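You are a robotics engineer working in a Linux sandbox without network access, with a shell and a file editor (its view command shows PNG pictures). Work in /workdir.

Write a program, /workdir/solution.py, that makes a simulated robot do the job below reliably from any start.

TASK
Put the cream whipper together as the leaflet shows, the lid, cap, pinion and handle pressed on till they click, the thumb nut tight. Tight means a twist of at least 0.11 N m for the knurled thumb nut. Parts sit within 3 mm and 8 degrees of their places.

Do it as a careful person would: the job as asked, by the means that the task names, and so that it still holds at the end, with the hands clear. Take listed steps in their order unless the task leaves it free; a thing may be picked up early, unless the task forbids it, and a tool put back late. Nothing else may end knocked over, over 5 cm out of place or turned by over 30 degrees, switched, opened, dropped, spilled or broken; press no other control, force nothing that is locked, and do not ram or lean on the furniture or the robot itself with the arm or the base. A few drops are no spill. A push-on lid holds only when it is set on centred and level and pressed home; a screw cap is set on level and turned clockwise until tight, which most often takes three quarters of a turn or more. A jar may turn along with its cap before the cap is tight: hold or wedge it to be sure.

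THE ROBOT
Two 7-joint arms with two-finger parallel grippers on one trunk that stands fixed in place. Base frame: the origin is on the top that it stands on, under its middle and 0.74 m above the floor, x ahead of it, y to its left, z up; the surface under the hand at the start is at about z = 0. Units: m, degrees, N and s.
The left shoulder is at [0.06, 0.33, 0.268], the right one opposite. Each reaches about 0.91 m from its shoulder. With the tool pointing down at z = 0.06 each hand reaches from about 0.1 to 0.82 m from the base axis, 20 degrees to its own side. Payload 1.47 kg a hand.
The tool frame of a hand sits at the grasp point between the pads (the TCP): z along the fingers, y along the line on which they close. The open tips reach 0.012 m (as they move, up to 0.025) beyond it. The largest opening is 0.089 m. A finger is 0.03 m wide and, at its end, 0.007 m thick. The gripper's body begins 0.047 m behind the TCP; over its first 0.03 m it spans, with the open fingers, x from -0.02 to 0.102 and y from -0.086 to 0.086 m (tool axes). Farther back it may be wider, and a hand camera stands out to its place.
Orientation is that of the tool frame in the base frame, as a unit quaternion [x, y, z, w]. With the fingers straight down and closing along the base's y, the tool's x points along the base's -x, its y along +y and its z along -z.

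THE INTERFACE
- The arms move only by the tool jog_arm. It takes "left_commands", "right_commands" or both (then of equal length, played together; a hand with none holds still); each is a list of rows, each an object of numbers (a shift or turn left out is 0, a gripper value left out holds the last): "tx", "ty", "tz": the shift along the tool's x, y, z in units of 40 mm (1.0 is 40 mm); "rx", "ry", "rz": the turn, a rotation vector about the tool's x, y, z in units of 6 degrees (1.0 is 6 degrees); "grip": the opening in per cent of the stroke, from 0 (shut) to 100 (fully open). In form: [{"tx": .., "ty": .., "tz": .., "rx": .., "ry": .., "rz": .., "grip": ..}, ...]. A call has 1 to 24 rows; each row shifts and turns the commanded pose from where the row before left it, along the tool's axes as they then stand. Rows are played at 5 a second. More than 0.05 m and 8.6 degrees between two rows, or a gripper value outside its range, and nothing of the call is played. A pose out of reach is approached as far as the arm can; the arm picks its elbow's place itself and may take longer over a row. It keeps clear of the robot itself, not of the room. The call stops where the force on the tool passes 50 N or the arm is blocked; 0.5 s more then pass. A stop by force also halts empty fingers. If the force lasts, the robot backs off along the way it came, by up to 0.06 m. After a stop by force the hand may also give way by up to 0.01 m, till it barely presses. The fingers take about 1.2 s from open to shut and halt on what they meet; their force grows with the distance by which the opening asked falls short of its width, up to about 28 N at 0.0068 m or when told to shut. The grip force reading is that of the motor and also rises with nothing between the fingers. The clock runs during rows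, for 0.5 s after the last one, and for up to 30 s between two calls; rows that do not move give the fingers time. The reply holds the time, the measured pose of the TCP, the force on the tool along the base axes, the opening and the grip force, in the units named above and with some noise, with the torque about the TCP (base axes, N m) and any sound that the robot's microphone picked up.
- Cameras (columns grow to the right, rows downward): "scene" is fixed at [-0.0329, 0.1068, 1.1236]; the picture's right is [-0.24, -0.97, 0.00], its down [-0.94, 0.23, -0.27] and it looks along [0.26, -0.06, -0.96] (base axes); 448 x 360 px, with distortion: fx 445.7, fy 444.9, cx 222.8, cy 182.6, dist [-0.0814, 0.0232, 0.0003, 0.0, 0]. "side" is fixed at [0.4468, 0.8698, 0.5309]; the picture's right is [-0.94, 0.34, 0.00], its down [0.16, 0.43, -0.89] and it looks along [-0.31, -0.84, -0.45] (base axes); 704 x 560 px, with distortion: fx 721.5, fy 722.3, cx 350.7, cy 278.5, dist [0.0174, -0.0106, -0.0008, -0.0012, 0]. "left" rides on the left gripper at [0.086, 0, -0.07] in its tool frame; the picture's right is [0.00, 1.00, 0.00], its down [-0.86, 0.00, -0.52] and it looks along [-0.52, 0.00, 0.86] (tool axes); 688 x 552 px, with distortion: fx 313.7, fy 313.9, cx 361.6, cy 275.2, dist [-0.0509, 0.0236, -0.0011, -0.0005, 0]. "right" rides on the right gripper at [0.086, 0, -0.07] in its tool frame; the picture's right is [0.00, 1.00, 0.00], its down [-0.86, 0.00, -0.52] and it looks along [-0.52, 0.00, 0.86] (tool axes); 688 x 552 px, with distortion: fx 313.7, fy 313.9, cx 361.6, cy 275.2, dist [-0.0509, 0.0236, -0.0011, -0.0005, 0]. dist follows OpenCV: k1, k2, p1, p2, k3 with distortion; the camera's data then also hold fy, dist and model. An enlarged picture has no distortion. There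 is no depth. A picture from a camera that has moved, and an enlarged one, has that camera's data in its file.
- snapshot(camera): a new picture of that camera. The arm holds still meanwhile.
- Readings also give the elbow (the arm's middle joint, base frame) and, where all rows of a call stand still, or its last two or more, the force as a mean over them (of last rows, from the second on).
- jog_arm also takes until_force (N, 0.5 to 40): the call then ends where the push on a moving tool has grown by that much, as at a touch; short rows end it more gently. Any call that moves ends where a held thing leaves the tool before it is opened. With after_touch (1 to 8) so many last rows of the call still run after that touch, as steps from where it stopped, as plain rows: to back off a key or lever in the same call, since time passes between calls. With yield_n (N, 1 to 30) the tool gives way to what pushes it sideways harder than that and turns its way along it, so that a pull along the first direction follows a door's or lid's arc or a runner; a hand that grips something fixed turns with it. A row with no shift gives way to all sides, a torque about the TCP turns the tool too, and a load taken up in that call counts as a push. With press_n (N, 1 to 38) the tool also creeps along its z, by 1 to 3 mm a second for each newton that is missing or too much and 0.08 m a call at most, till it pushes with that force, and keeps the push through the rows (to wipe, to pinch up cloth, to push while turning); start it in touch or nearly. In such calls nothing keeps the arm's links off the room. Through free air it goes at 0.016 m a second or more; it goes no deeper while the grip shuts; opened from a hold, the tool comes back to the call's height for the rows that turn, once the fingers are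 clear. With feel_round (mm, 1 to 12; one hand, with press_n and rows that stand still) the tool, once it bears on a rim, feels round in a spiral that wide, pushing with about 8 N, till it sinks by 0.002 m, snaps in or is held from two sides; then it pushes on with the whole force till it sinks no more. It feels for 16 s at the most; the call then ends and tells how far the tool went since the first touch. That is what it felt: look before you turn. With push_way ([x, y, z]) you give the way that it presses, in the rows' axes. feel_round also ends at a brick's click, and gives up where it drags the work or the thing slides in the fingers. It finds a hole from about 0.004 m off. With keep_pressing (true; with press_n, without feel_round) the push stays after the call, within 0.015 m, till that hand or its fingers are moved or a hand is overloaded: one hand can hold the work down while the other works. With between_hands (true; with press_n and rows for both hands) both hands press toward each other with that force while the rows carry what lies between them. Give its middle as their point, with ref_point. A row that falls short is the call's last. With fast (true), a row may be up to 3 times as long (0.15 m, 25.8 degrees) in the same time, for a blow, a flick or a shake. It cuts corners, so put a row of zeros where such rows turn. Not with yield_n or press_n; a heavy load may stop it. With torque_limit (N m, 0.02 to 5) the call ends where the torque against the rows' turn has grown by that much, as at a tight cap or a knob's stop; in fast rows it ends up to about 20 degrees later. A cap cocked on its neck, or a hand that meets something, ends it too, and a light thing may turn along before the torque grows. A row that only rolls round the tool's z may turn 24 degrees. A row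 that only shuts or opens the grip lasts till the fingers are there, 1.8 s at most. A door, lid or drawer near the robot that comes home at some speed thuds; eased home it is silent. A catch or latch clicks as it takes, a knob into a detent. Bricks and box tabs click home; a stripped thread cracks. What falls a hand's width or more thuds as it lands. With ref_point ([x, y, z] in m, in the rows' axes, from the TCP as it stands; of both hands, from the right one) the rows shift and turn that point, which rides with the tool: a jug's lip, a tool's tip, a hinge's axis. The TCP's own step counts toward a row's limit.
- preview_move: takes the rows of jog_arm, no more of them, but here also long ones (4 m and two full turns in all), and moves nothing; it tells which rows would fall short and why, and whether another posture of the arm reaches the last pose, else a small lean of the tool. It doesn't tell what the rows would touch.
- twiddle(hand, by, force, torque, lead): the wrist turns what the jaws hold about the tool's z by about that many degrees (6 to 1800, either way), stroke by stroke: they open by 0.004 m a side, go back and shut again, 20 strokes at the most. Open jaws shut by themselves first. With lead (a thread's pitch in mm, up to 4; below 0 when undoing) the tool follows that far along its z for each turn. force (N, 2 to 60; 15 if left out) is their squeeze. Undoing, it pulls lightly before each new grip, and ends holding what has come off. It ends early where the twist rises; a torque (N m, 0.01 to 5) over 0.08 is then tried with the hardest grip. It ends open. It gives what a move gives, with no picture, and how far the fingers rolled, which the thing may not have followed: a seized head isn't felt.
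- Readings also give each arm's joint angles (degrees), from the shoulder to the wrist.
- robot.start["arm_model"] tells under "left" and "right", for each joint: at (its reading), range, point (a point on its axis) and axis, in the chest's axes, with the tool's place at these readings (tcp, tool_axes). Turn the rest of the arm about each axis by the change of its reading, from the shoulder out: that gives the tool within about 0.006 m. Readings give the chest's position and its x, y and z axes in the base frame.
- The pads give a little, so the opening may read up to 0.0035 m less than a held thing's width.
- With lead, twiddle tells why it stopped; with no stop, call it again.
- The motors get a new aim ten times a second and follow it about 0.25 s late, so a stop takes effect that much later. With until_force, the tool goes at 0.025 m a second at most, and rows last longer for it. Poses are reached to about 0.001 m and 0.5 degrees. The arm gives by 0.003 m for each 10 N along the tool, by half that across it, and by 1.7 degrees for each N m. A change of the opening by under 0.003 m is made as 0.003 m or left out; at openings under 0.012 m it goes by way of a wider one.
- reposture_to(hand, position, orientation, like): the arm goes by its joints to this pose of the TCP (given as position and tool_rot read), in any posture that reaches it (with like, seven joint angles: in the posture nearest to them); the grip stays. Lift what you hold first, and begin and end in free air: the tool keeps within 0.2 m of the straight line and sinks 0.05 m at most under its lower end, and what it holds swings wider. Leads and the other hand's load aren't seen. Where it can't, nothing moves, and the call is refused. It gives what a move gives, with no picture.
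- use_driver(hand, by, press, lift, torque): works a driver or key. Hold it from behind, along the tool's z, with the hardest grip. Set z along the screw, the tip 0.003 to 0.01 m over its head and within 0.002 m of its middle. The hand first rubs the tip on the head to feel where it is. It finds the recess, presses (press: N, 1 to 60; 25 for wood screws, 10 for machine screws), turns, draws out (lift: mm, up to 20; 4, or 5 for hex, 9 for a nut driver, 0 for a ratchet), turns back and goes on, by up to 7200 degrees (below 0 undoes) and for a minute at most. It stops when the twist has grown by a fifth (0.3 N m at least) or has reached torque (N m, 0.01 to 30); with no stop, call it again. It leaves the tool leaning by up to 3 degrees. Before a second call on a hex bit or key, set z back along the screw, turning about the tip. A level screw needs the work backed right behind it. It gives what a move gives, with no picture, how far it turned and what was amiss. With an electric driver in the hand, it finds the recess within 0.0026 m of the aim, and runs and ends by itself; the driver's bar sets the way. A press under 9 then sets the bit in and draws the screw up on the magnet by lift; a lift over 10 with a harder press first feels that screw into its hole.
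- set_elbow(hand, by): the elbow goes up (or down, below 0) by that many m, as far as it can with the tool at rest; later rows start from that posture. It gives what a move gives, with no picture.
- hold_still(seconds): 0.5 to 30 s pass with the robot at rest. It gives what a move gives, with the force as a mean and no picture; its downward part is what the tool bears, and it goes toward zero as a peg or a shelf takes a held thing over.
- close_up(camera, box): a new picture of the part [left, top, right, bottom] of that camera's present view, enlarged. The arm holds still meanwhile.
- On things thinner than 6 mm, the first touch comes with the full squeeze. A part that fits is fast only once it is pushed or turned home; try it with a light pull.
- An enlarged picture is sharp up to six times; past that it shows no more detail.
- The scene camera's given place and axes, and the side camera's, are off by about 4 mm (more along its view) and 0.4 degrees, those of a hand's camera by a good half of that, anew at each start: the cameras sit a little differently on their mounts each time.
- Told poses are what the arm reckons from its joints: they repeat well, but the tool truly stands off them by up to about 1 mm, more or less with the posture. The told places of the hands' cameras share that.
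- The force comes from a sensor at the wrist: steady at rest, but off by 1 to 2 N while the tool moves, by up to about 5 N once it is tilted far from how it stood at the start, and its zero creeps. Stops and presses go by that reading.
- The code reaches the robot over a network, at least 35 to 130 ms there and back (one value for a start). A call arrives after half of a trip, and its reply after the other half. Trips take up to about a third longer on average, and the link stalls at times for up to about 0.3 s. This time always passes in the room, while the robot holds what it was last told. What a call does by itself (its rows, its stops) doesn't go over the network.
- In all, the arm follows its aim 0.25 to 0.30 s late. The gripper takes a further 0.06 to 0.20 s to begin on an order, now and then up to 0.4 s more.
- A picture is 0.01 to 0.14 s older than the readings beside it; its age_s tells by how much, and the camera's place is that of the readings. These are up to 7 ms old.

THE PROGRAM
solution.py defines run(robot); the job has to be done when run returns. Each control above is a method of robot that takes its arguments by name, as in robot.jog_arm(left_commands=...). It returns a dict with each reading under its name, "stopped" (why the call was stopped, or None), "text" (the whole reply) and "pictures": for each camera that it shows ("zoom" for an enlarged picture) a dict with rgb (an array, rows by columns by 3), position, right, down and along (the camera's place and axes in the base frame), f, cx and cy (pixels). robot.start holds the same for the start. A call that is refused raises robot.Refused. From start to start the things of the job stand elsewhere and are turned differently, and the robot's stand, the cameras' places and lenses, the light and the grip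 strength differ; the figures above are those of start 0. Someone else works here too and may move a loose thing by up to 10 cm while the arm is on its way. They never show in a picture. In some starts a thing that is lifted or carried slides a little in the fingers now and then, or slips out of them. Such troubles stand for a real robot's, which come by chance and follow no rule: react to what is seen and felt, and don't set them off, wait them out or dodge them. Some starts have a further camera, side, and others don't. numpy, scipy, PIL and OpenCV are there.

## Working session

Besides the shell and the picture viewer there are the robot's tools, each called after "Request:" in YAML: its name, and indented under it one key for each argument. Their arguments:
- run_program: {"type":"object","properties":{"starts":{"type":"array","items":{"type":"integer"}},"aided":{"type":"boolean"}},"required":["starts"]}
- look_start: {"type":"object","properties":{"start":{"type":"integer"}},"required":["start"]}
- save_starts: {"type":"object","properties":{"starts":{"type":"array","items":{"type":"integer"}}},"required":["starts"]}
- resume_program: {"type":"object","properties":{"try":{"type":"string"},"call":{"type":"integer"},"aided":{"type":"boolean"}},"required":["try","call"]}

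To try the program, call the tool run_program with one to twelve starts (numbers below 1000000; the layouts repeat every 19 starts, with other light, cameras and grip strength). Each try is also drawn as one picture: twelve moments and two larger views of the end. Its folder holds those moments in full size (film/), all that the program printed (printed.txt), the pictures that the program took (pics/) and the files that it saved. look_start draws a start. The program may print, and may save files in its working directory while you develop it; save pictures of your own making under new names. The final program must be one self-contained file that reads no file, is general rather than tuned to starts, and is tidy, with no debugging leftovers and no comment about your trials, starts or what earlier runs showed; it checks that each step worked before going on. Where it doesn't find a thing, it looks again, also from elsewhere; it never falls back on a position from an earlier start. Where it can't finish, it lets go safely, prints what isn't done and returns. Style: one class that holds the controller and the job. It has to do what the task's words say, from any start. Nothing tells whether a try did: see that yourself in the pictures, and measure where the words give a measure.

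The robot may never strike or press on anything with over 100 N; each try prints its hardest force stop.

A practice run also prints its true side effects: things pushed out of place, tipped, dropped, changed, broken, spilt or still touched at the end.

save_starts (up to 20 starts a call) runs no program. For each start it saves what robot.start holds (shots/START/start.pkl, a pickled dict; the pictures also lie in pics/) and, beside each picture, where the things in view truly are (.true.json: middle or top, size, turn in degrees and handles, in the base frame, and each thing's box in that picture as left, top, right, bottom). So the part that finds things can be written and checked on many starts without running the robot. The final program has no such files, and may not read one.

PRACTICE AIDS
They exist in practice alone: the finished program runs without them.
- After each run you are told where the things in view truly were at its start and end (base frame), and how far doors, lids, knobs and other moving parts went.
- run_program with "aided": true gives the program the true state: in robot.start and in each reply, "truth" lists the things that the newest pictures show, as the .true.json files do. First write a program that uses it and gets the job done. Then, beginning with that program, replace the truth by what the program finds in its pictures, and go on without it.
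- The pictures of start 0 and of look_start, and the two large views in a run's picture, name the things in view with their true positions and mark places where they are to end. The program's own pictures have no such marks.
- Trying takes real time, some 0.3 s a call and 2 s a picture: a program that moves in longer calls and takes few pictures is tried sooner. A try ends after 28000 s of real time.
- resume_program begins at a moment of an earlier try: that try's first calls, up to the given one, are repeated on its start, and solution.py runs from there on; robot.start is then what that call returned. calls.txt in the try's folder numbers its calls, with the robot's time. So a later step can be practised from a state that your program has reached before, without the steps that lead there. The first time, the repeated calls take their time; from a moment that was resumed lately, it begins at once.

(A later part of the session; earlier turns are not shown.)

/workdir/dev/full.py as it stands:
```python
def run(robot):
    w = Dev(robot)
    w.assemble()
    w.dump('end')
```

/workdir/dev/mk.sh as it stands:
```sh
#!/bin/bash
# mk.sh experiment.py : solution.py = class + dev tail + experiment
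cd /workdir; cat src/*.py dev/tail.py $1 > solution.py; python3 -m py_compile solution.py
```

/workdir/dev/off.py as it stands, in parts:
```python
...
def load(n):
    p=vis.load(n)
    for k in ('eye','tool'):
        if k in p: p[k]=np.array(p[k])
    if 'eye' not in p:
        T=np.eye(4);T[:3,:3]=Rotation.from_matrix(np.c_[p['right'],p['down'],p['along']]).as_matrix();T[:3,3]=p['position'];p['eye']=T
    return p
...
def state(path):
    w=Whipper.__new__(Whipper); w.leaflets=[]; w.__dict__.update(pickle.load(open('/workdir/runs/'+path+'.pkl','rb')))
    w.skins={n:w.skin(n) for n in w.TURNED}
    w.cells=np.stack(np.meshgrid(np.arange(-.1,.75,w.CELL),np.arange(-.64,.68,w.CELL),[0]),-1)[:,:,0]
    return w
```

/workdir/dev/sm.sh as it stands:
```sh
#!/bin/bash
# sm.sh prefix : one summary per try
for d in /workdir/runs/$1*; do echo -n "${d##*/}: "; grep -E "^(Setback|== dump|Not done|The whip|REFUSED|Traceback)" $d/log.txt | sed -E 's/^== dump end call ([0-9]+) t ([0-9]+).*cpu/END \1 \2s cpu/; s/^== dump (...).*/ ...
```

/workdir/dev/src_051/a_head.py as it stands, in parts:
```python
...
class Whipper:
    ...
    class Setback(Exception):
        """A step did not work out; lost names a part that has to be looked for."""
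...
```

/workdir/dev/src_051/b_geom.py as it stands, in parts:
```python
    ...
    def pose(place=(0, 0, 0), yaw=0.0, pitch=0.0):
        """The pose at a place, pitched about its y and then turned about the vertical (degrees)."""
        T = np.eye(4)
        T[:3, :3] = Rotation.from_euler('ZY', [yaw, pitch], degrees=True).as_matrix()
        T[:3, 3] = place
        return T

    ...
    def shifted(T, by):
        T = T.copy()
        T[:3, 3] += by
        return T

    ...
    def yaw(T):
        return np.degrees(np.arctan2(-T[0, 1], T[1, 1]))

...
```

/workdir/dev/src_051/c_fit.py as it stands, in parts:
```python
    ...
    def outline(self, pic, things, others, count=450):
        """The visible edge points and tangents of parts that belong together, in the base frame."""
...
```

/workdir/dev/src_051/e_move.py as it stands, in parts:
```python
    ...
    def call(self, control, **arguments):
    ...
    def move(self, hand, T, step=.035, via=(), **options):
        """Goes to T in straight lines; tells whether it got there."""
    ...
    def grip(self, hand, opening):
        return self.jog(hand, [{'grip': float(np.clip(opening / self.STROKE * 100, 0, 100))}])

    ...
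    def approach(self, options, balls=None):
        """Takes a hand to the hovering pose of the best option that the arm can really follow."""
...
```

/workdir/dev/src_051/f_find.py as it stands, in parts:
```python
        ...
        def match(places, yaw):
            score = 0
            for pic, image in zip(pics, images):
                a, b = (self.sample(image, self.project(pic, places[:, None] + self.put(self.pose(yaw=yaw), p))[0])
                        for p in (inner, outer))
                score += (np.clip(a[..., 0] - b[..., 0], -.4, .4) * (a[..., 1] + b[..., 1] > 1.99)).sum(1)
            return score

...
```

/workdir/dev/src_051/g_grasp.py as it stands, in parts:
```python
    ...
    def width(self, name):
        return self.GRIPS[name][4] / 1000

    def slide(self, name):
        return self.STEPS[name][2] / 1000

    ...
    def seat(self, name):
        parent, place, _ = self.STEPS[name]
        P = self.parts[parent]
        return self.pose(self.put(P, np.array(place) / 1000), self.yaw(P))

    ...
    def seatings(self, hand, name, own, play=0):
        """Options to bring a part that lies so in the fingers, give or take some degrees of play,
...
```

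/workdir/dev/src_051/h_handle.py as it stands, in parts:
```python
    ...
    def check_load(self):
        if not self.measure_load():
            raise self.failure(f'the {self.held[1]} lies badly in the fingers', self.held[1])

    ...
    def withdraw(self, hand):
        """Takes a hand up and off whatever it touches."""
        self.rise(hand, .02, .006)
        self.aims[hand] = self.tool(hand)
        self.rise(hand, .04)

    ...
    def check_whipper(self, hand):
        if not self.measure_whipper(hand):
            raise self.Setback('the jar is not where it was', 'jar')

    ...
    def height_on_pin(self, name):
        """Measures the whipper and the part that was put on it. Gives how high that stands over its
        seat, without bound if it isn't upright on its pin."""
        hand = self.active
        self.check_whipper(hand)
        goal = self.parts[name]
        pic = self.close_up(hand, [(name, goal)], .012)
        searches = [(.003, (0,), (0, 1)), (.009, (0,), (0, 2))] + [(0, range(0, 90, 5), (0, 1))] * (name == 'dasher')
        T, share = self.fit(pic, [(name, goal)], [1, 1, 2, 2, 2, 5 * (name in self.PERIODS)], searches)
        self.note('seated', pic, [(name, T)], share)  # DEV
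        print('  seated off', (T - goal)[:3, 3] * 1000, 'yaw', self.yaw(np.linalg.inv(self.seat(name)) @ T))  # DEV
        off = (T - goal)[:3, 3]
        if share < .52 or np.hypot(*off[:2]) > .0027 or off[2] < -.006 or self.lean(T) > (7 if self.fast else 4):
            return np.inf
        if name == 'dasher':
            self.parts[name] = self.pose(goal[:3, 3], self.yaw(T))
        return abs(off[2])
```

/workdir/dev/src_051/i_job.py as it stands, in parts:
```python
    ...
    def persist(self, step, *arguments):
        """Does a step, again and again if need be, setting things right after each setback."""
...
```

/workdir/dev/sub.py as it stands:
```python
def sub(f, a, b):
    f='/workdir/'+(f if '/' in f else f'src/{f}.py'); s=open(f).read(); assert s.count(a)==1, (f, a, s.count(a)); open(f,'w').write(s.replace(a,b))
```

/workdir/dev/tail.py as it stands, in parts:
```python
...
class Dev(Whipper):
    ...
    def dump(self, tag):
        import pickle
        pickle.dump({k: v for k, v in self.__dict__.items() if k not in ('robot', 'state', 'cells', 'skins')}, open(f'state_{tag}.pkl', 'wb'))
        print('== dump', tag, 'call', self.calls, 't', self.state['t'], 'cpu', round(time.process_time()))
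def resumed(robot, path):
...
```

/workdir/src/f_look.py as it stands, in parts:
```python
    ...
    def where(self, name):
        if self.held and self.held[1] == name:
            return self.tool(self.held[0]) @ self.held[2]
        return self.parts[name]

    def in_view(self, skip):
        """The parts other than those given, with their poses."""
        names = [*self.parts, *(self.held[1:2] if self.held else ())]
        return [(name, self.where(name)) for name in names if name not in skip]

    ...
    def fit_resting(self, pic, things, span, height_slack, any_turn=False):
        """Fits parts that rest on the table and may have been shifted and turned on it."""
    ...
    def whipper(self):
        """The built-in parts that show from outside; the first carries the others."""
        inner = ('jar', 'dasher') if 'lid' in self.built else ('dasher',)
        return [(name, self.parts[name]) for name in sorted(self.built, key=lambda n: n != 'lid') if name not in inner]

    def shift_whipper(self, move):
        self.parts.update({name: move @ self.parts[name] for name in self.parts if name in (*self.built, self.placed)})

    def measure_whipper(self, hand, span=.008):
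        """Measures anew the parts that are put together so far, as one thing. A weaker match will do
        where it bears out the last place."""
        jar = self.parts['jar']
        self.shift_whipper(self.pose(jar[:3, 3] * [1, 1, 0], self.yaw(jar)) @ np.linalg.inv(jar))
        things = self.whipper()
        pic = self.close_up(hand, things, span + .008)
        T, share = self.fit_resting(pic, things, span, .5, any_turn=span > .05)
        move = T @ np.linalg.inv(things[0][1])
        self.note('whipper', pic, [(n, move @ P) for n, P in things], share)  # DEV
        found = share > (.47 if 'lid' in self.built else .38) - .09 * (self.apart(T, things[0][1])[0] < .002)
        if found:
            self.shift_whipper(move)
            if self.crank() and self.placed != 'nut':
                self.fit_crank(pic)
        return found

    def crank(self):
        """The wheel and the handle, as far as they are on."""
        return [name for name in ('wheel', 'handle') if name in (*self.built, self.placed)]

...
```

```bash
cd /workdir; . dev/env; cat dev/mont.py | head -20; python3 - <<'E'
import cv2,numpy as np
d='runs/051_start227/pics/'
ims=[cv2.resize(cv2.imread(d+f'{n}_zoom.png'),(430,345)) for n in (213,232,233,240,244,249)]
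cv2.imwrite('v/a.png',np.vstack([np.hstack(ims[:3]),np.hstack(ims[3:])]))
E
cat runs/051_start227/pics/232_zoom.json; awk '{print $1,$2,$4}' runs/051_start228/calls.txt | sed -n 215,275p | tr '\n' ';'
```

```text
import sys,cv2,numpy as np
# usage: mont.py out cols scale rot files...
out,cols,sc,rot=sys.argv[1],int(sys.argv[2]),float(sys.argv[3]),int(sys.argv[4])
ims=[]
for f in sys.argv[5:]:
    i=cv2.imread(f)
    if rot: i=cv2.rotate(i,cv2.ROTATE_180)
    i=cv2.resize(i,None,fx=sc,fy=sc,interpolation=cv2.INTER_AREA if sc<1 else cv2.INTER_CUBIC)
    cv2.putText(i,'/'.join(f.split('/')[-2:])[-34:-4],(3,12),0,0.4,(0,255,255),1)
    ims.append(i)
H=max(i.shape[0] for i in ims);W=max(i.shape[1] for i in ims)
M=np.zeros((H*((len(ims)+cols-1)//cols),W*cols,3),np.uint8)
for k,i in enumerate(ims): M[k//cols*H:k//cols*H+i.shape[0],k%cols*W:k%cols*W+i.shape[1]]=i
cv2.imwrite(out,M)
{"position": [0.3754, 0.0081, 0.2586], "right": [-0.6423, -0.7664, -0.0008], "down": [-0.651, 0.545, 0.5285], "along": [-0.4046, 0.3399, -0.849], "f": 653.6, "cx": 343.7, "cy": 382.9, "age_s": 0.084}215 310.4 jog_arm;216 310.5 close_up;217 311.0 preview_move;218 316.2 jog_arm;219 316.2 close_up;220 316.4 close_up;221 320.7 jog_arm;222 320.8 close_up;223 321.0 close_up;224 322.4 jog_arm;225 325.2 jog_arm;226 326.4 jog_arm;227 327.8 jog_arm;228 328.8 jog_arm;229 329.9 jog_arm;230 333.5 reposture_to;231 333.5 preview_move;232 334.5 jog_arm;233 335.5 jog_arm;234 336.6 jog_arm;235 339.4 jog_arm;236 341.4 jog_arm;237 343.4 jog_arm;238 345.5 jog_arm;239 346.9 jog_arm;240 347.9 jog_arm;241 347.9 close_up;242 350.1 close_up;243 352.2 jog_arm;244 354.9 reposture_to;245 354.9 preview_move;246 356.7 jog_arm;247 357.5 jog_arm;248 357.6 close_up;249 364.1 reposture_to;250 364.1 preview_move;251 364.9 jog_arm;252 365.0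 close_up;253 370.3 reposture_to;254 370.4 preview_move;255 371.2 jog_arm;256 371.2 close_up;257 375.0 reposture_to;258 376.5 reposture_to;259 378.1 reposture_to;260 381.9 reposture_to;261 381.9 preview_move;262 383.7 jog_arm;263 384.5 jog_arm;264 384.6 close_up;265 391.1 reposture_to;266 391.2 preview_move;267 392.0 jog_arm;268 392.0 close_up;269 399.3 reposture_to;270 399.3 preview_move;271 400.1 jog_arm;272 400.2 close_up;273 404.1 reposture_to;274 404.2 preview_move;275 405.0 jog_arm;
```

View /workdir/v/a.png

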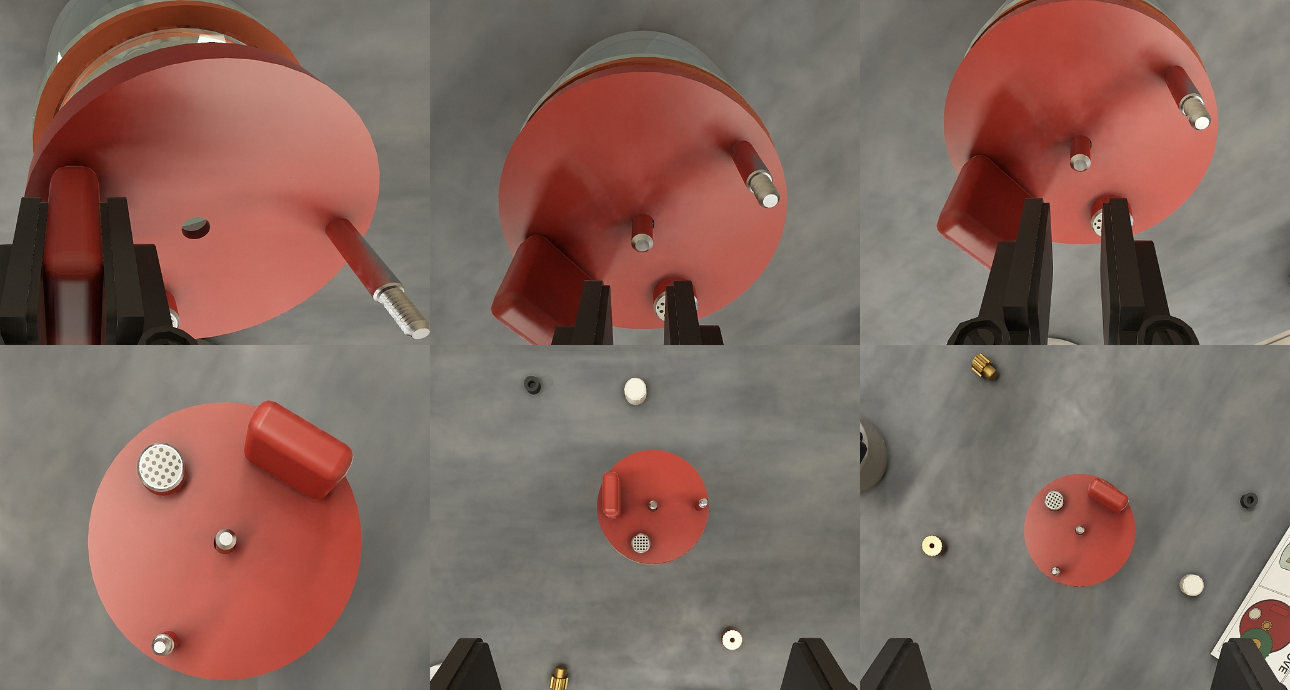

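```bash
cd /workdir; . dev/env; cat > dev/t_lidon.py <<'E'
from off import *
import re, time
from multiprocessing import Pool
w = state('050_start315/state_ring'); w.held = None
def one(x):
    f, line, after = x
    p = load(f); things = [(n, np.array(T)) for n, T in p['things']]
    others = {n: np.array(P) for n, P in p['others']}
    w.parts = {**others, **dict(things)}
    lid = w.pose(w.seat('lid')[:3, 3], w.yaw(others['lid'])); w.parts['lid'] = lid
    out = f"{f[14:-4]} {p['share']:.2f}"
    for th in (things, [('lid', lid), *things], [('lid', lid), things[1]]):
        T, s = w.fit_resting(p, th, .008, .5)
        n = len(w.outline(p, th, w.in_view([a for a, _ in th]))[0])
        out += f" | n {n} s {s:.2f} d {(T - th[0][1])[:3, 3] * 1000}"
    return out + ' ' + after
jobs = []
for d in sorted(glob.glob('/workdir/runs/044*')) + sorted(glob.glob('/workdir/runs/03[56]*')):
    try: L = open(d + '/log.txt').read().split('\n')
    except FileNotFoundError: continue
    for i, line in enumerate(L):
        m = re.match(r'(k\d+_whipper_jar) s(\d+)', line)
        if m and re.match(r'k\d+_seated_lid', L[i + 1]): jobs.append((f'{d}/{m[1]}.png', line, L[i + 2][:40]))
cv2.setNumThreads(1)
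print('\n'.join(Pool(2).map(one, jobs[:22], 1)))
E
cd dev; timeout 550 python3 t_lidon.py
```

```text
044_start300/k081_whipper_jar 0.55 | n 330 s 0.54 d [ 0.02  0.07 -0.07] | n 661 s 0.68 d [-2.08 -0.24 -0.55] | n 443 s 0.76 d [-2.11 -0.24 -0.55]   seated off [-2.09 -0.25 -0.64] yaw -17
044_start301/k072_whipper_jar 0.58 | n 352 s 0.62 d [ 0.08  0.03 -0.05] | n 668 s 0.64 d [ 0.2   0.68 -0.12] | n 436 s 0.76 d [ 0.08  0.7  -0.02]   seated off [0.04 0.69 0.12] yaw -19.65
044_start302/k098_whipper_jar 0.74 | n 347 s 0.74 d [ 0.1  -0.02 -0.02] | n 639 s 0.80 d [-0.06  0.21  0.04] | n 409 s 0.86 d [-0.12  0.3   0.17]   seated off [ 0.13  0.03 -0.  ] yaw -12
044_start303/k081_whipper_jar 0.58 | n 329 s 0.58 d [-0.01  0.03 -0.1 ] | n 605 s 0.66 d [-0.06 -0.2  -0.59] | n 386 s 0.75 d [-0.08 -0.26 -0.65]   seated off [-0.15 -0.35 -0.47] yaw -10
044_start304/k115_whipper_jar 0.40 | n 342 s 0.54 d [9.08 1.86 0.1 ] | n 676 s 0.63 d [-0.05  0.02 -0.16] | n 445 s 0.69 d [-0.12  0.04 -0.14]   seated off [-0.13  0.04 -0.06] yaw 140
044_start305/k080_whipper_jar 0.64 | n 332 s 0.65 d [ 0.05  0.02 -0.12] | n 615 s 0.72 d [ 0.23 -0.88 -0.29] | n 392 s 0.74 d [ 0.3  -0.92 -0.25]   seated off [ 0.39 -0.93 -0.32] yaw 19.
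044_start307/k081_whipper_jar 0.59 | n 329 s 0.59 d [-0.06  0.03 -0.03] | n 650 s 0.72 d [ 0.49 -1.5  -0.25] | n 431 s 0.84 d [ 0.58 -1.53 -0.19]   seated off [ 0.51 -1.48 -0.24] yaw -10
044_start308/k083_whipper_jar 0.60 | n 349 s 0.61 d [-0.   -0.01  0.02] | n 620 s 0.71 d [-0.1   0.1  -0.49] | n 387 s 0.73 d [-0.12  0.16 -0.5 ]   seated off [-0.15  0.15 -0.66] yaw 160
044_start309/k094_whipper_jar 0.67 | n 314 s 0.71 d [-6.62 11.61 -0.34] | n 596 s 0.77 d [ 0.02 -0.1  -0.5 ] | n 388 s 0.82 d [ 0.04 -0.17 -0.47]   seated off [ 0.06 -0.2  -0.52] yaw 0.3
```

```bash
cd /workdir; . dev/env; cd dev; python3 - <<'E'
from sub import sub
sub('f_look', '''        """The built-in parts that show from outside; the first carries the others."""
        inner = ('jar', 'dasher') if 'lid' in self.built else ('dasher',)
        return [(name, self.parts[name]) for name in sorted(self.built, key=lambda n: n != 'lid') if name not in inner]
''', '''        """The built-in parts that show from outside; the first carries the others. The lid hides the
        jar, so it counts as soon as it lies on it."""
        names = self.built + ['lid'] * (self.placed == 'lid')
        inner = ('jar', 'dasher') if 'lid' in names else ('dasher',)
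        return [(name, self.parts[name]) for name in sorted(names, key=lambda n: n != 'lid') if name not in inner]
''')
sub('f_look', '''    def measure_whipper(self, hand, span=.008):''', '''    def level_whipper(self):
        """Takes the jar to stand level on the table."""
        jar = self.parts['jar']
        self.shift_whipper(self.pose(jar[:3, 3] * [1, 1, 0], self.yaw(jar)) @ np.linalg.inv(jar))

    def measure_whipper(self, hand, span=.008):''')
sub('f_look', '''        where it bears out the last place."""
        jar = self.parts['jar']
        self.shift_whipper(self.pose(jar[:3, 3] * [1, 1, 0], self.yaw(jar)) @ np.linalg.inv(jar))
''', '''        where it bears out the last place."""
        self.level_whipper()
''')
sub('f_look', '''(.47 if 'lid' in self.built else .38)''', '''(.47 if things[0][0] == 'lid' else .38)''')
sub('f_look', '''            self.shift_whipper(move)
            if self.crank()''', '''            self.shift_whipper(move)
            if self.placed == 'lid':
                self.level_whipper()
            if self.crank()''')
sub('h_handle', '''        hand = self.active
        self.check_whipper(hand)
        goal = self.parts[name]
''', '''        hand = self.active
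        if name != 'lid' or self.fast:
            self.check_whipper(hand)
        elif not self.measure_whipper(hand):
            return np.inf
        goal = self.parts[name]
''')
E
cat > t_jump.py <<'E'
from off import *
import re, time
from multiprocessing import Pool
w = state('050_start315/state_ring'); w.held = None
def one(x):
    f, line, after = x
    p = load(f); things = [(n, np.array(T)) for n, T in p['things']]
    others = {n: np.array(P) for n, P in p['others']}
    w.parts = {**others, **dict(things)}; w.built = [n for n, _ in things]
    rng = np.random.default_rng(len(f) + int(f[-20:].strip('abcdefghijklmnopqrstuvwxyz_./')[-3:] or 0) if 0 else abs(hash(f)) % 999)
    d = np.r_[rng.normal(0, .001, 2), 0]
    th = [(n, w.shifted(T, d)) for n, T in things]
    T, s = w.fit_resting(p, th, .008, .5)
    n = len(w.outline(p, things, w.in_view([a for a, _ in th]))[0])
    jump = np.linalg.norm((T - things[0][1])[:3, 3]) * 1000
    return f[14:-4], p['share'], s, n, jump, [a for a, _ in things], after
jobs = []
for d in sorted(glob.glob('/workdir/runs/044*')):
    L = open(d + '/log.txt').read().split('\n'); step = ''
    for i, line in enumerate(L):
        m = re.match(r'== dump (\w+)', line)
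        if m: step = m[1]
        m = re.match(r'(k\d+_whipper_\w+) s(\d+)', line)
        if m and int(m[2]) > 30 and not re.match(r'k\d+_seated_lid', L[i + 1]):
            nxt = L[i + 1] if 'crank' not in L[i + 1] else L[i + 3] + L[i + 2]
            jobs.append((f'{d}/{m[1]}.png', line, step + (' seated' if 'seated' in nxt else ' carried/other')))
cv2.setNumThreads(1)
R = Pool(2).map(one, jobs, 1)
import collections
by = collections.defaultdict(list)
for r in R: by[r[6]].append(r)
for k, rs in by.items():
    print(f'{k:24s} n {len(rs):3d} share min {min(r[2] for r in rs):.2f} med {np.median([r[2] for r in rs]):.2f} pts min {min(r[3] for r in rs)} jump max {max(r[4] for r in rs):.1f} med {np.median([r[4] for r in rs]):.1f}')
for r in R:
    if r[4] > 1.2 or r[2] < .48: print(r[0], f'{r[1]:.2f}->{r[2]:.2f} n {r[3]} jump {r[4]:.1f}', r[6])
E
timeout 570 python3 t_jump.py
```

```text
dasher carried/other     n  10 share min 0.58 med 0.61 pts min 888 jump max 0.2 med 0.1
dasher seated            n  10 share min 0.52 med 0.57 pts min 1017 jump max 0.1 med 0.0
ring carried/other       n  10 share min 0.47 med 0.51 pts min 917 jump max 0.2 med 0.1
ring seated              n  10 share min 0.49 med 0.61 pts min 802 jump max 0.2 med 0.1
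lid carried/other        n   9 share min 0.52 med 0.61 pts min 647 jump max 1.0 med 0.1
cap carried/other        n  11 share min 0.67 med 0.78 pts min 409 jump max 0.2 med 0.0
cap seated               n   9 share min 0.66 med 0.71 pts min 358 jump max 0.1 med 0.1
pinion carried/other     n   9 share min 0.67 med 0.76 pts min 448 jump max 0.1 med 0.1
pinion seated            n   9 share min 0.69 med 0.75 pts min 464 jump max 0.2 med 0.1
spacer carried/other     n   9 share min 0.63 med 0.74 pts min 362 jump max 0.1 med 0.1
spacer seated            n   9 share min 0.66 med 0.74 pts min 381 jump max 0.1 med 0.0
wheel carried/other      n 111 share min 0.65 med 0.82 pts min 95 jump max 0.4 med 0.1
wheel seated             n   8 share min 0.67 med 0.76 pts min 334 jump max 0.3 med 0.1
nut carried/other        n  40 share min 0.56 med 0.70 pts min 386 jump max 0.2 med 0.1
nut seated               n   8 share min 0.61 med 0.72 pts min 512 jump max 0.1 med 0.1
handle carried/other     n   8 share min 0.65 med 0.69 pts min 376 jump max 0.2 med 0.1
handle seated            n   8 share min 0.67 med 0.70 pts min 405 jump max 0.2 med 0.1
044_start303/k070_whipper_jar 0.45->0.47 n 917 jump 0.1 ring carried/other
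```

```bash
cd /workdir; git status 2>/dev/null | head -1; grep -n "level_whipper" src/*.py; cat dev/e23.py; dev/mk.sh dev/full.py
```

```text
src/f_look.py:108:    def level_whipper(self):
src/f_look.py:116:        self.level_whipper()
src/f_look.py:126:                self.level_whipper()
# practice only: I let go of each part over the whipper, and see whether the job still gets done
class Stress(Dev):
    def true(self, name):
        for c in ('scene', self.active):
            t = [t for t in self.call('snapshot', camera=c)['truth'] if t['name'].split()[-1] == name]
            if t: return (np.array(t[0]['centre']) - self.parts['jar'][:3, 3]) * 1000, t[0]['tilt']
    def recover(self, setback):
        self.n += 1
        if self.n > 3 and 'not found' in str(setback): raise setback
        super().recover(setback)
        self.dump(f'c{self.cycle}_{self.n}')
    def line_up(self):
        hand, name, _ = self.held
        if self.todo:
            self.todo -= 1
            o = self.approach(self.seatings(hand, name, self.held[2]))
            if o:
                self.check_load(); self.check_whipper(hand)
                goal = self.seat(name) @ self.pose(yaw=o['turn'])
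                a, r = self.rng.uniform(0, 6.28), self.rng.uniform(.003, .007)
                low = self.shifted(goal, (r * np.cos(a), r * np.sin(a), self.slide(name) + self.rng.uniform(.004, .02))) @ np.linalg.inv(self.held[2])
                if name == 'dasher': low = self.shifted(goal, (min(r, .004) * np.cos(a), min(r, .004) * np.sin(a), self.rng.uniform(.03, .11))) @ np.linalg.inv(self.held[2])
                self.move(hand, low, .005, until_force=5)
                self.parts[name], self.held = self.where(name), None
                self.grip(hand, self.width(name) + .012)
                self.withdraw(hand)
                self.tag += f' r{r * 1000:.0f} truly {self.true(name)}'
                print('LETTING GO', name, self.tag)
                self.n = 0
                raise self.Setback(f'the {name} was let go', name)
        return super().line_up()
    def assemble(self):
        self.cycle = self.n = 0
        self.persist(self.survey)
        for hand in (self.active, self.other(self.active)):
            self.persist(self.calibrate, hand)
        self.rng = np.random.default_rng(int(self.parts['jar'][0, 3] * 1e6))
        self.TRIES = 10
        for name in self.STEPS:
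            self.cycle += 1; self.n = 0; self.tag = ''; self.todo = 0 if name == "dasher" else 1 + (name == "ring")
            self.dump(name)
            try:
                self.persist(self.mount, name)
                print('CYCLE', self.cycle, name, self.tag, 'OK after', self.n, 'call', self.calls)
            except (self.Setback, self.robot.Refused) as e:
                print('CYCLE', self.cycle, name, self.tag, 'FAILED', e, 'call', self.calls)
                if name in ('dasher', 'ring', 'lid', 'wheel'): break
                if self.held: self.put_aside()
                self.failures, self.misses, self.cramped, self.nudges, self.unclear, self.placed = [], 0, 0, [], 0, None
def run(robot):
    w = Stress(robot)
    w.assemble()
    w.dump('end')
```

Request:
run_program:
  starts: [227,228]
  aided: true

```text
start 227: the program ran to its end; ended at 882 s after 480 calls; force stops 0; side effects: none; picture: runs/052_start227/film.png
truly, at the start (base frame, m): whipper jar middle [0.313, 0.062, 0.055], turned -1.0 degrees; wooden dasher middle [0.241, 0.198, 0.062], turned -131.0 degrees; rubber sealing ring middle [0.324, 0.412, 0.004], turned -159.0 degrees; black spacer middle [0.482, 0.214, 0.005], turned -125.0 degrees; crank wheel middle [0.18, -0.289, 0.012], turned -180.0 degrees; whipper lid middle [0.455, -0.05, 0.028], turned 8.0 degrees; strainer cap middle [0.473, 0.081, 0.009], turned -89.0 degrees; brass pinion middle [0.104, 0.183, 0.01], turned -11.0 degrees; knurled thumb nut middle [0.155, -0.045, 0.008], turned 153.0 degrees; crank handle middle [0.243, 0.535, 0.009], turned 130.0 degrees; whipper leaflet middle [0.642, 0.224, 0.133], turned -91.0 degrees
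truly, at the end (base frame, m): whipper jar middle [0.308, 0.069, 0.055], turned 0.0 degrees; wooden dasher middle [0.308, 0.069, 0.071], turned -107.0 degrees; rubber sealing ring middle [0.307, 0.07, 0.098], turned -17.0 degrees; black spacer middle [0.292, 0.112, 0.121], turned 135.0 degrees; crank wheel middle [0.292, 0.112, 0.137], turned 113.0 degrees; whipper lid middle [0.308, 0.069, 0.13], turned 111.0 degrees; strainer cap middle [0.346, 0.07, 0.125], turned -128.0 degrees; brass pinion middle [0.308, 0.069, 0.131], turned -15.0 degrees; knurled thumb nut middle [0.292, 0.112, 0.151], turned 139.0 degrees; crank handle middle [0.282, 0.137, 0.158], turned 6.0 degrees

start 228: the program ran to its end; ended at 1021 s after 548 calls; force stops 0; side effects: none; picture: runs/052_start228/film.png
truly, at the start (base frame, m): whipper jar middle [0.316, 0.116, 0.055], turned 81.0 degrees; wooden dasher middle [0.133, 0.176, 0.062], turned 81.0 degrees; rubber sealing ring middle [0.197, 0.333, 0.004], turned -69.0 degrees; black spacer middle [0.206, 0.087, 0.005], turned -172.0 degrees; crank wheel middle [0.168, -0.042, 0.012], turned -123.0 degrees; whipper lid middle [0.306, -0.137, 0.028], turned 20.0 degrees; strainer cap middle [0.307, -0.278, 0.009], turned -74.0 degrees; brass pinion middle [0.156, -0.169, 0.01], turned -133.0 degrees; knurled thumb nut middle [0.44, -0.376, 0.008], turned 3.0 degrees; crank handle middle [0.107, 0.043, 0.009], turned 142.0 degrees; whipper leaflet middle [0.563, -0.02, 0.133], turned -87.0 degrees; cream pancheon middle [0.582, -0.46, 0.04], turned -90.0 degrees
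truly, at the end (base frame, m): whipper jar middle [0.321, 0.114, 0.055], turned 72.0 degrees; wooden dasher middle [0.321, 0.114, 0.071], turned 101.0 degrees; rubber sealing ring middle [0.32, 0.115, 0.098], turned 109.0 degrees; black spacer middle [0.298, 0.074, 0.121], turned 57.0 degrees; crank wheel middle [0.298, 0.074, 0.137], turned -115.0 degrees; whipper lid middle [0.321, 0.114, 0.13], turned -119.0 degrees; strainer cap middle [0.295, 0.142, 0.125], turned -44.0 degrees; brass pinion middle [0.321, 0.114, 0.131], turned 55.0 degrees; knurled thumb nut middle [0.298, 0.074, 0.151], turned -72.0 degrees; crank handle middle [0.287, 0.05, 0.158], turned 60.0 degrees
```

```bash
cd /workdir; dev/sm.sh 052; echo; for s in 227 228; do sed -n '/== dump lid/,/== dump cap/p' runs/052_start$s/log.txt | grep -v "^   >" | tail -14 | cut -c1-200; grep -c "wall in" runs/052_start$s/log.txt;  grep "TRUTH jar" runs/052_start$s/log.txt; done
```

```text
052_start227: das rin lid cap pin spa whe nut han The whipper is put together. END 480 882s cpu 150 
052_start228: das rin !ring has slipped out of the fingers. 2xREF lid cap pin spa whe nut han The whipper is put together. END 548 1021s cpu 196 

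k077_load_lid s84 at [310.84  60.35 171.4 ] lean 0.3 yaw 110.0 own [  7.65 -39.23  51.86] change [ 0.    0.03 -0.03] rot [-0.02 -0.02 -0.01] ERR [-0.27 -0.69 -1.2 ] tilt 0
k078_whipper_jar s54 at [312.04  61.87  -0.07] lean 0.0 yaw 90.0 ERR [-1.   -0.15 -1.17] tilt 0
k079_load_lid s86 at [310.27  60.53 136.  ] lean 0.3 yaw 109.9 own [  7.65 -39.21  51.87] change [0.01 0.02 0.  ] rot [-0.04  0.02  0.04] ERR [-0.86 -1.5  -0.6 ] tilt 0
k080_pin_jar s49 at [312.12  61.56  -0.12] lean 0.0 yaw 90.0 ERR [-0.92 -0.45 -1.22] tilt 0
      pin moved [ 0.08 -0.31 -0.05]
  lined up lid miss [-0.08  0.27 22.78] aim-off [-0.21  0.17 -0.29] tilt 0 l t 256.4 F [-0.1, -0.1, -2.7] M [-0.05, -0.03, 0.0] w 0.0141
  touch lid miss [1.14 0.15 1.36] aim-off [0. 0. 0.] tilt 0 l t 259.3 F [0.9, 0.4, -2.2] M [-0.02, -0.03, -0.04] w 0.0141
  pressed 8 left 1.6 side [ 0.16 -0.33] l t 273.8 F [-0.4, 1.2, 8.6] M [0.03, 0.03, 0.01] w 0.0156
  pressed 14 left 1.5 side [ 0.26 -0.33] l t 275.8 F [-0.9, 1.6, 13.9] M [0.09, 0.09, 0.0] w 0.0156
  pressed 20 left 0.7 side [0.16 0.17] l t 277.8 F [-1.1, 2.0, 20.8] M [0.13, 0.03, -0.03] w 0.0156
k081_whipper_lid s68 at [311.46  60.41 101.81] lean 0.0 yaw 110.1 ERR [-1.53 -0.57 -0.79] tilt 0
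k082_seated_lid s84 at [311.57  60.36 101.85] lean 0.3 yaw 110.2 ERR [-1.55 -0.6  -0.75] tilt 0
  seated off [ 0.06 -0.03 -0.55] yaw 20.02623968123665
== dump cap call 200 t 280.2 cpu 65
0
k109_load_lid s84 at [315.19 118.36 171.59] lean 0.2 yaw -110.0 own [-6.71 39.25 52.37] change [-0.    0.01 -0.12] rot [ 0.04 -0.01  0.05] ERR [-0.84 -0.75 -1.01] tilt 0
k110_whipper_jar s57 at [314.52 117.56   0.07] lean 0.1 yaw 90.0 ERR [-1.51  0.61 -1.03] tilt 0
k111_load_lid s82 at [313.54 118.51 135.16] lean 0.3 yaw -110.0 own [-6.69 39.21 52.39] change [ 0.02 -0.04  0.02] rot [ 0.04  0.02 -0.02] ERR [-0.51 -0.61 -0.44] tilt 0
k112_pin_jar s60 at [314.18 117.92  -0.03] lean 0.1 yaw 90.0 ERR [-1.84  0.97 -1.13] tilt 0
      pin moved [-0.34  0.36 -0.1 ]
  lined up lid miss [ 0.36  0.37 22.48] aim-off [ 0.53  0.33 -0.56] tilt 0 r t 341.3 F [0.4, 0.4, -2.7] M [0.02, 0.02, 0.0] w 0.0141
  touch lid miss [ 1.81 -0.5   1.2 ] aim-off [0. 0. 0.] tilt 0 r t 343.9 F [1.5, -1.3, -1.7] M [-0.1, -0.11, 0.08] w 0.0141
  pressed 8 left 1.6 side [0.07 0.49] r t 358.5 F [0.3, -0.3, 7.5] M [-0.1, 0.09, 0.0] w 0.0153
  pressed 14 left 1.5 side [0.37 0.49] r t 360.5 F [-0.9, -1.1, 13.3] M [-0.13, 0.09, 0.0] w 0.0153
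  pressed 20 left 0.6 side [ 0.17 -0.11] r t 362.6 F [-0.9, -1.4, 20.3] M [-0.09, 0.05, -0.01] w 0.0156
k113_whipper_lid s78 at [314.99 117.43 102.35] lean 0.1 yaw -109.8 ERR [-1.    0.39 -0.25] tilt 0
k114_seated_lid s90 at [314.91 117.33 102.34] lean 0.2 yaw -109.7 ERR [-1.1   0.23 -0.26] tilt 0
  seated off [-0.08 -0.14 -0.06] yaw 160.12531425543685
== dump cap call 247 t 365.0 cpu 98
2
   TRUTH jar [315. 117.  55.] -> [321. 114.  55.] tilt 0 call 476
```

```bash
cd /workdir; grep -n -B2 -A3 -E "wall in|REFUSED" runs/052_start228/log.txt | cut -c1-260 | head -50; grep "== dump lid" runs/052_start22*/log.txt
cat > dev/e24.py <<'E'
# practice only: I let go of the lid over the jar several times, and see whether it still gets on
class Stress(Dev):
    def true(self, name):
        for c in ('scene', self.active):
            t = [t for t in self.call('snapshot', camera=c)['truth'] if t['name'].split()[-1] == name]
            if t: return (np.array(t[0]['centre']) - self.parts['jar'][:3, 3]) * 1000, t[0]['tilt']
    def recover(self, setback):
        self.n += 1
        if self.n > 3 and 'not found' in str(setback): raise setback
        super().recover(setback)
        self.dump(f'c{len(self.todo)}_{self.n}')
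    def line_up(self):
        hand, name, _ = self.held
        if self.todo:
            r, h = self.todo.pop(0)
            o = self.approach(self.seatings(hand, name, self.held[2]))
            if o:
                self.check_load(); self.check_whipper(hand)
                goal = self.seat(name) @ self.pose(yaw=o['turn'])
                a = self.rng.uniform(0, 6.28)
                low = self.shifted(goal, (r * np.cos(a), r * np.sin(a), self.slide(name) + h)) @ np.linalg.inv(self.held[2])
                self.move(hand, low, .005, until_force=5)
                self.parts[name], self.held = self.where(name), None
                self.grip(hand, self.width(name) + .012)
                self.withdraw(hand)
                print('LETTING GO', name, f'r{r * 1000:.0f} h{h * 1000:.0f} truly {self.true(name)}')
                self.n = 0
                raise self.Setback(f'the {name} was let go', name)
        return super().line_up()
def run(robot):
    w = resumed(robot, RUN + '/state_lid'); w.__class__ = Stress
    w.rng = np.random.default_rng(SEED); w.n = 0; w.TRIES = 14
    w.todo = TODO
    try:
        w.persist(w.mount, 'lid'); print('CYCLE OK')
    except (w.Setback, robot.Refused) as e:
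        print('CYCLE FAILED', e)
    w.dump('end')
E
( echo "RUN, SEED, TODO = '052_start227', 1, [(.008, .01), (.004, .03), (0, .02)]"; cat dev/e24.py ) > /tmp/e.py; dev/mk.sh /tmp/e.py
```

```text
157-Setback: the ring has slipped out of the fingers.
158-   TRUTH ring [192. 333.  11.] -> [198. 335.   4.] tilt 0 call 141
159:REFUSED 145 reposture_to [  4. -48.  -0. 156.   8.  90.  22.] {'hand': 'left', 'position': array([0.13, 0.36, 0.34]), 'like': array([154.68, -87.81,  15.  , 142.42,  -6.38, 146.37, 132.78]), 'orientation': array([ 0.96, -0.13,  0.24,  0.03])} it found no w
160:REFUSED 149 reposture_to [111. -65.  11. 141.   0. 124. 104.] {'hand': 'left', 'position': array([0.13, 0.36, 0.34]), 'like': array([154.68, -87.81,  15.  , 142.42,  -6.38, 146.37, 132.78]), 'orientation': array([ 0.96, -0.13,  0.24,  0.03])} it found no w
161-   POSTURE 150 left [ 61. -90. -10. 155. -29.  93.  37.] [ 168. -100.    1.  142.  -35.  160.  122.]
162-  still there lid -1
163-  still there cap -1
--
179-   > 173 jog_arm 262.4 ['stopped in row 5 (left hand): touch']
180-  laid ring short 0.0001 lean 0 tilt 20 l t 262.4 F [1.0, -0.1, 1.2] M [0.03, 0.1, -0.01] w 0.0081
181:  wall in the way right [ 0.17 -0.75  0.33] [0.3  0.29 0.21] -0.005322133404492835
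182-k099_measure_ring s92 at [299.29 340.28  -0.09] lean 0.0 yaw 69.9 ERR [-1.71 -0.72 -0.84] tilt 0
183-  gripped ring off [ 0.31  0.31 -0.82] tilt 0 r t 289.2 F [0.2, -0.1, 0.1] M [-0.01, 0.06, -0.01] w 0.0099
184-k100_load_ring s83 at [297.58 339.46  40.05] lean 0.3 yaw 69.9 own [ -0.26 -51.33  27.57] change [-0.57  0.67  0.19] rot [0.26 0.1  0.  ] ERR [-1.43  0.44  0.3 ] tilt 0
--
220-== dump cap call 247 t 365.0 cpu 98
221-leaflet 1.6 6 [(array([558., -20.]), 3), (array([566., -28.]), 3)]
222:  wall in the way left [0.17 0.75 0.33] [ 0.31 -0.28  0.24] 0.014500620794949182
223-k115_measure_cap s71 at [ 307.88 -276.91    0.22] lean 0.0 yaw 90.0 ERR [ 0.88  1.09 -0.28] tilt 0
224-  gripped cap off [0.37 0.82 0.46] tilt 0 l t 394.4 F [0.3, 0.7, 0.4] M [-0.06, 0.04, -0.01] w 0.0267
225-k116_load_cap s84 at [ 308.01 -276.23   40.26] lean 0.2 yaw 90.0 own [-0.74  0.94 29.27] change [-1.11  0.94 -0.31] rot [ 0.17 -0.15 -0.  ] ERR [0.02 0.79 0.76] tilt 0
runs/052_start227/log.txt:== dump lid call 161 t 228.0 cpu 56
runs/052_start228/log.txt:== dump lid call 207 t 311.7 cpu 91
```

Request:
resume_program:
  try: "052_start227"
  call: 161
  aided: true

```text
start 227: the program ran to its end; ended at 1353 s after 649 calls; force stops 0; side effects: none; picture: runs/053_start227/film.png
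truly, at the start (base frame, m): whipper jar middle [0.313, 0.062, 0.055], turned -1.0 degrees; wooden dasher middle [0.241, 0.198, 0.062], turned -131.0 degrees; rubber sealing ring middle [0.324, 0.412, 0.004], turned -159.0 degrees; black spacer middle [0.482, 0.214, 0.005], turned -125.0 degrees; crank wheel middle [0.18, -0.289, 0.012], turned -180.0 degrees; whipper lid middle [0.455, -0.05, 0.028], turned 8.0 degrees; strainer cap middle [0.473, 0.081, 0.009], turned -89.0 degrees; brass pinion middle [0.104, 0.183, 0.01], turned -11.0 degrees; knurled thumb nut middle [0.155, -0.045, 0.008], turned 153.0 degrees; crank handle middle [0.243, 0.535, 0.009], turned 130.0 degrees; whipper leaflet middle [0.642, 0.224, 0.133], turned -91.0 degrees
truly, at the end (base frame, m): whipper jar middle [0.313, 0.062, 0.055], turned -1.0 degrees; wooden dasher middle [0.313, 0.062, 0.071], turned -109.0 degrees; rubber sealing ring middle [0.313, 0.063, 0.098], turned -18.0 degrees; black spacer middle [0.482, 0.214, 0.005], turned -125.0 degrees; crank wheel middle [0.18, -0.289, 0.012], turned -180.0 degrees; whipper lid middle [0.204, -0.155, 0.051], turned 34.0 degrees; strainer cap middle [0.473, 0.081, 0.009], turned -89.0 degrees; brass pinion middle [0.104, 0.183, 0.01], turned -11.0 degrees; knurled thumb nut middle [0.155, -0.045, 0.008], turned 153.0 degrees; crank handle middle [0.243, 0.535, 0.009], turned 130.0 degrees
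```

```bash
cd /workdir; grep -v -E "^   >|still there|^spot|^  ->|identify_(nut|cap|spacer|pinion|handle|bowl|dasher|wheel)" runs/053_start227/log.txt | cut -c1-190 | head -70
```

```text
leaflet 4.3 7.3 [(array([638., 220.]), 0), (array([654., 204.]), 0)]
k075_measure_lid s87 at [453.45 -51.2   -0.66] lean 0.0 yaw 8.4 ERR [-1.55 -1.19 -1.26] tilt 0
  gripped lid off [ 0.24  0.09 -0.42] tilt 0 l t 243.5 F [1.0, 0.7, 0.5] M [0.1, 0.05, -0.02] w 0.0141
k076_load_lid s86 at [451.48 -51.66  39.93] lean 0.1 yaw 8.5 own [  7.73 -39.33  51.42] change [ 0.48 -0.33 -0.44] rot [ 0.44  0.01 -0.05] ERR [-1.56 -0.62 -0.67] tilt 0
  carry lid 0 [0.39 0.94 0.4  1.44 0.48 1.14] [0.09 0.09 0.09 0.18 0.18 0.18 0.21 0.21 0.21 0.21 0.21 0.21]
k077_load_lid s84 at [310.56  59.74 171.85] lean 0.3 yaw 130.2 own [  7.74 -39.27  51.37] change [ 0.01  0.06 -0.05] rot [-0.05  0.02 -0.01] ERR [-0.55 -1.2  -0.75] tilt 0
k078_whipper_jar s58 at [312.4   61.14   0.12] lean 0.0 yaw 90.0 ERR [-0.58 -0.85 -0.98] tilt 0
   TRUTH lid [303.  59. 160.] -> [160. -70.  35.] tilt 135 call 181
   TRUTH lid [160. -70.  35.] -> [ 205. -170.   54.] tilt 96 call 182
   TRUTH lid [ 205. -170.   54.] -> [ 202. -154.   52.] tilt 103 call 183
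LETTING GO lid r8 h10 truly (array([-110.4 , -215.14,   51.88]), 103)
Setback: the lid was let go.
k079_whipper_lid s27 at [312.48  62.49 102.31] lean 0.0 yaw 128.6 ERR [108.46 217.49  78.71] tilt 103
k081_identify_lid s19 at [ 180.24 -177.89   -0.22] lean 0.0 yaw 42.1
k086_identify_lid s49 at [312.22  62.35  93.94] lean 0.0 yaw 101.2
on whipper lid [0.31 0.06 0.  ] 0.44
== dump c2_1 call 226 t 314.2 cpu 37
leaflet 8.0 11.0 [(array([638., 220.]), 0), (array([654., 204.]), 0)]
k087_measure_lid s43 at [310.51  60.32  93.77] lean 0.0 yaw 11.0 ERR [106.52 215.32  70.17] tilt 103
Setback: the lid is not where it was.
k088_whipper_lid s26 at [313.04  62.44 102.37] lean 0.0 yaw 102.4 ERR [109.04 217.44  78.77] tilt 103
k090_identify_lid s20 at [ 188.69 -193.1    -0.68] lean 0.0 yaw 26.6
k095_identify_lid s52 at [312.1   62.24  94.19] lean 0.0 yaw -68.4
on whipper lid [0.31 0.06 0.  ] 0.47
== dump c2_2 call 276 t 404.5 cpu 77
leaflet 8.0 11.0 [(array([638., 220.]), 0), (array([654., 204.]), 0)]
k096_measure_lid s44 at [314.8   63.48  94.08] lean 0.0 yaw -145.7 ERR [110.79 218.49  70.48] tilt 103
Setback: the lid is not where it was.
k097_whipper_lid s26 at [312.65  62.49 102.38] lean 0.0 yaw -68.5 ERR [108.65 217.49  78.78] tilt 103
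k099_identify_lid s17 at [ 182.73 -179.23   -0.29] lean 0.0 yaw 48.6
k104_identify_lid s48 at [312.15  62.02  94.46] lean 0.0 yaw 104.8
on whipper lid [0.31 0.06 0.  ] 0.43
== dump c2_3 call 328 t 494.0 cpu 116
leaflet 8.0 11.0 [(array([638., 220.]), 0), (array([654., 204.]), 0)]
k105_measure_lid s42 at [309.98  59.74  94.49] lean 0.0 yaw 21.9 ERR [105.98 214.74  70.89] tilt 103
Setback: the lid is not where it was.
k106_whipper_lid s28 at [312.67  62.03 102.27] lean 0.0 yaw 140.1 ERR [108.67 217.03  78.67] tilt 103
k108_identify_lid s19 at [ 179.17 -178.58   -0.51] lean 0.0 yaw 42.3
k113_identify_lid s51 at [312.02  62.21  93.98] lean 0.0 yaw -68.4
on whipper lid [0.31 0.06 0.  ] 0.46
== dump c2_4 call 380 t 583.5 cpu 154
leaflet 8.0 11.0 [(array([638., 220.]), 0), (array([654., 204.]), 0)]
Setback: the lid does not rest properly.
k114_whipper_lid s26 at [312.85  62.55 102.31] lean 0.0 yaw -66.9 ERR [108.85 217.55  78.71] tilt 103
k116_identify_lid s17 at [ 209.91 -257.39   -0.58] lean 0.0 yaw -169.5
k117_identify_lid s19 at [ 181.16 -177.4    -0.83] lean 0.0 yaw 4.1
k122_identify_lid s51 at [312.24  62.16  94.16] lean 0.0 yaw 141.8
on whipper lid [0.31 0.06 0.  ] 0.45
== dump c2_5 call 423 t 670.6 cpu 205
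leaflet 8.0 11.0 [(array([638., 220.]), 0), (array([654., 204.]), 0)]
k123_measure_lid s52 at [315.47  61.95  93.61] lean 0.0 yaw -123.0 ERR [111.47 216.96  70.01] tilt 103
Setback: the lid is not where it was.
k124_whipper_lid s28 at [312.9   62.38 102.35] lean 0.0 yaw 139.9 ERR [108.89 217.38  78.75] tilt 103
k126_identify_lid s17 at [ 209.83 -257.38   -0.33] lean 0.0 yaw -169.5
k127_identify_lid s17 at [ 188.63 -192.07    0.44] lean 0.0 yaw 81.5
k131_identify_lid s49 at [312.06  62.04  94.21] lean 0.0 yaw 89.8
on whipper lid [0.31 0.06 0.  ] 0.45
== dump c2_6 call 473 t 763.5 cpu 252
leaflet 8.0 11.0 [(array([638., 220.]), 0), (array([654., 204.]), 0)]
k132_measure_lid s43 at [309.69  60.13  94.29] lean 0.0 yaw 10.5 ERR [105.69 215.13  70.69] tilt 103
Setback: the lid is not where it was.
k133_whipper_lid s28 at [313.06  62.39 102.26] lean 0.0 yaw -110.8 ERR [109.06 217.39  78.66] tilt 103
k135_identify_lid s16 at [ 188.23 -190.16    0.55] lean 0.0 yaw 81.8
k140_identify_lid s48 at [312.44  62.21  94.22] lean 0.0 yaw -128.2
on whipper lid [0.31 0.06 0.  ] 0.42
== dump c2_7 call 523 t 852.5 cpu 292
leaflet 8.0 11.0 [(array([638., 220.]), 0), (array([654., 204.]), 0)]
Setback: the lid does not rest properly.
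k141_whipper_lid s27 at [312.84  62.55 102.35] lean 0.0 yaw -128.4 ERR [108.84 217.55  78.75] tilt 103
k143_identify_lid s16 at [ 189.92 -193.8     0.22] lean 0.0 yaw -110.7
```

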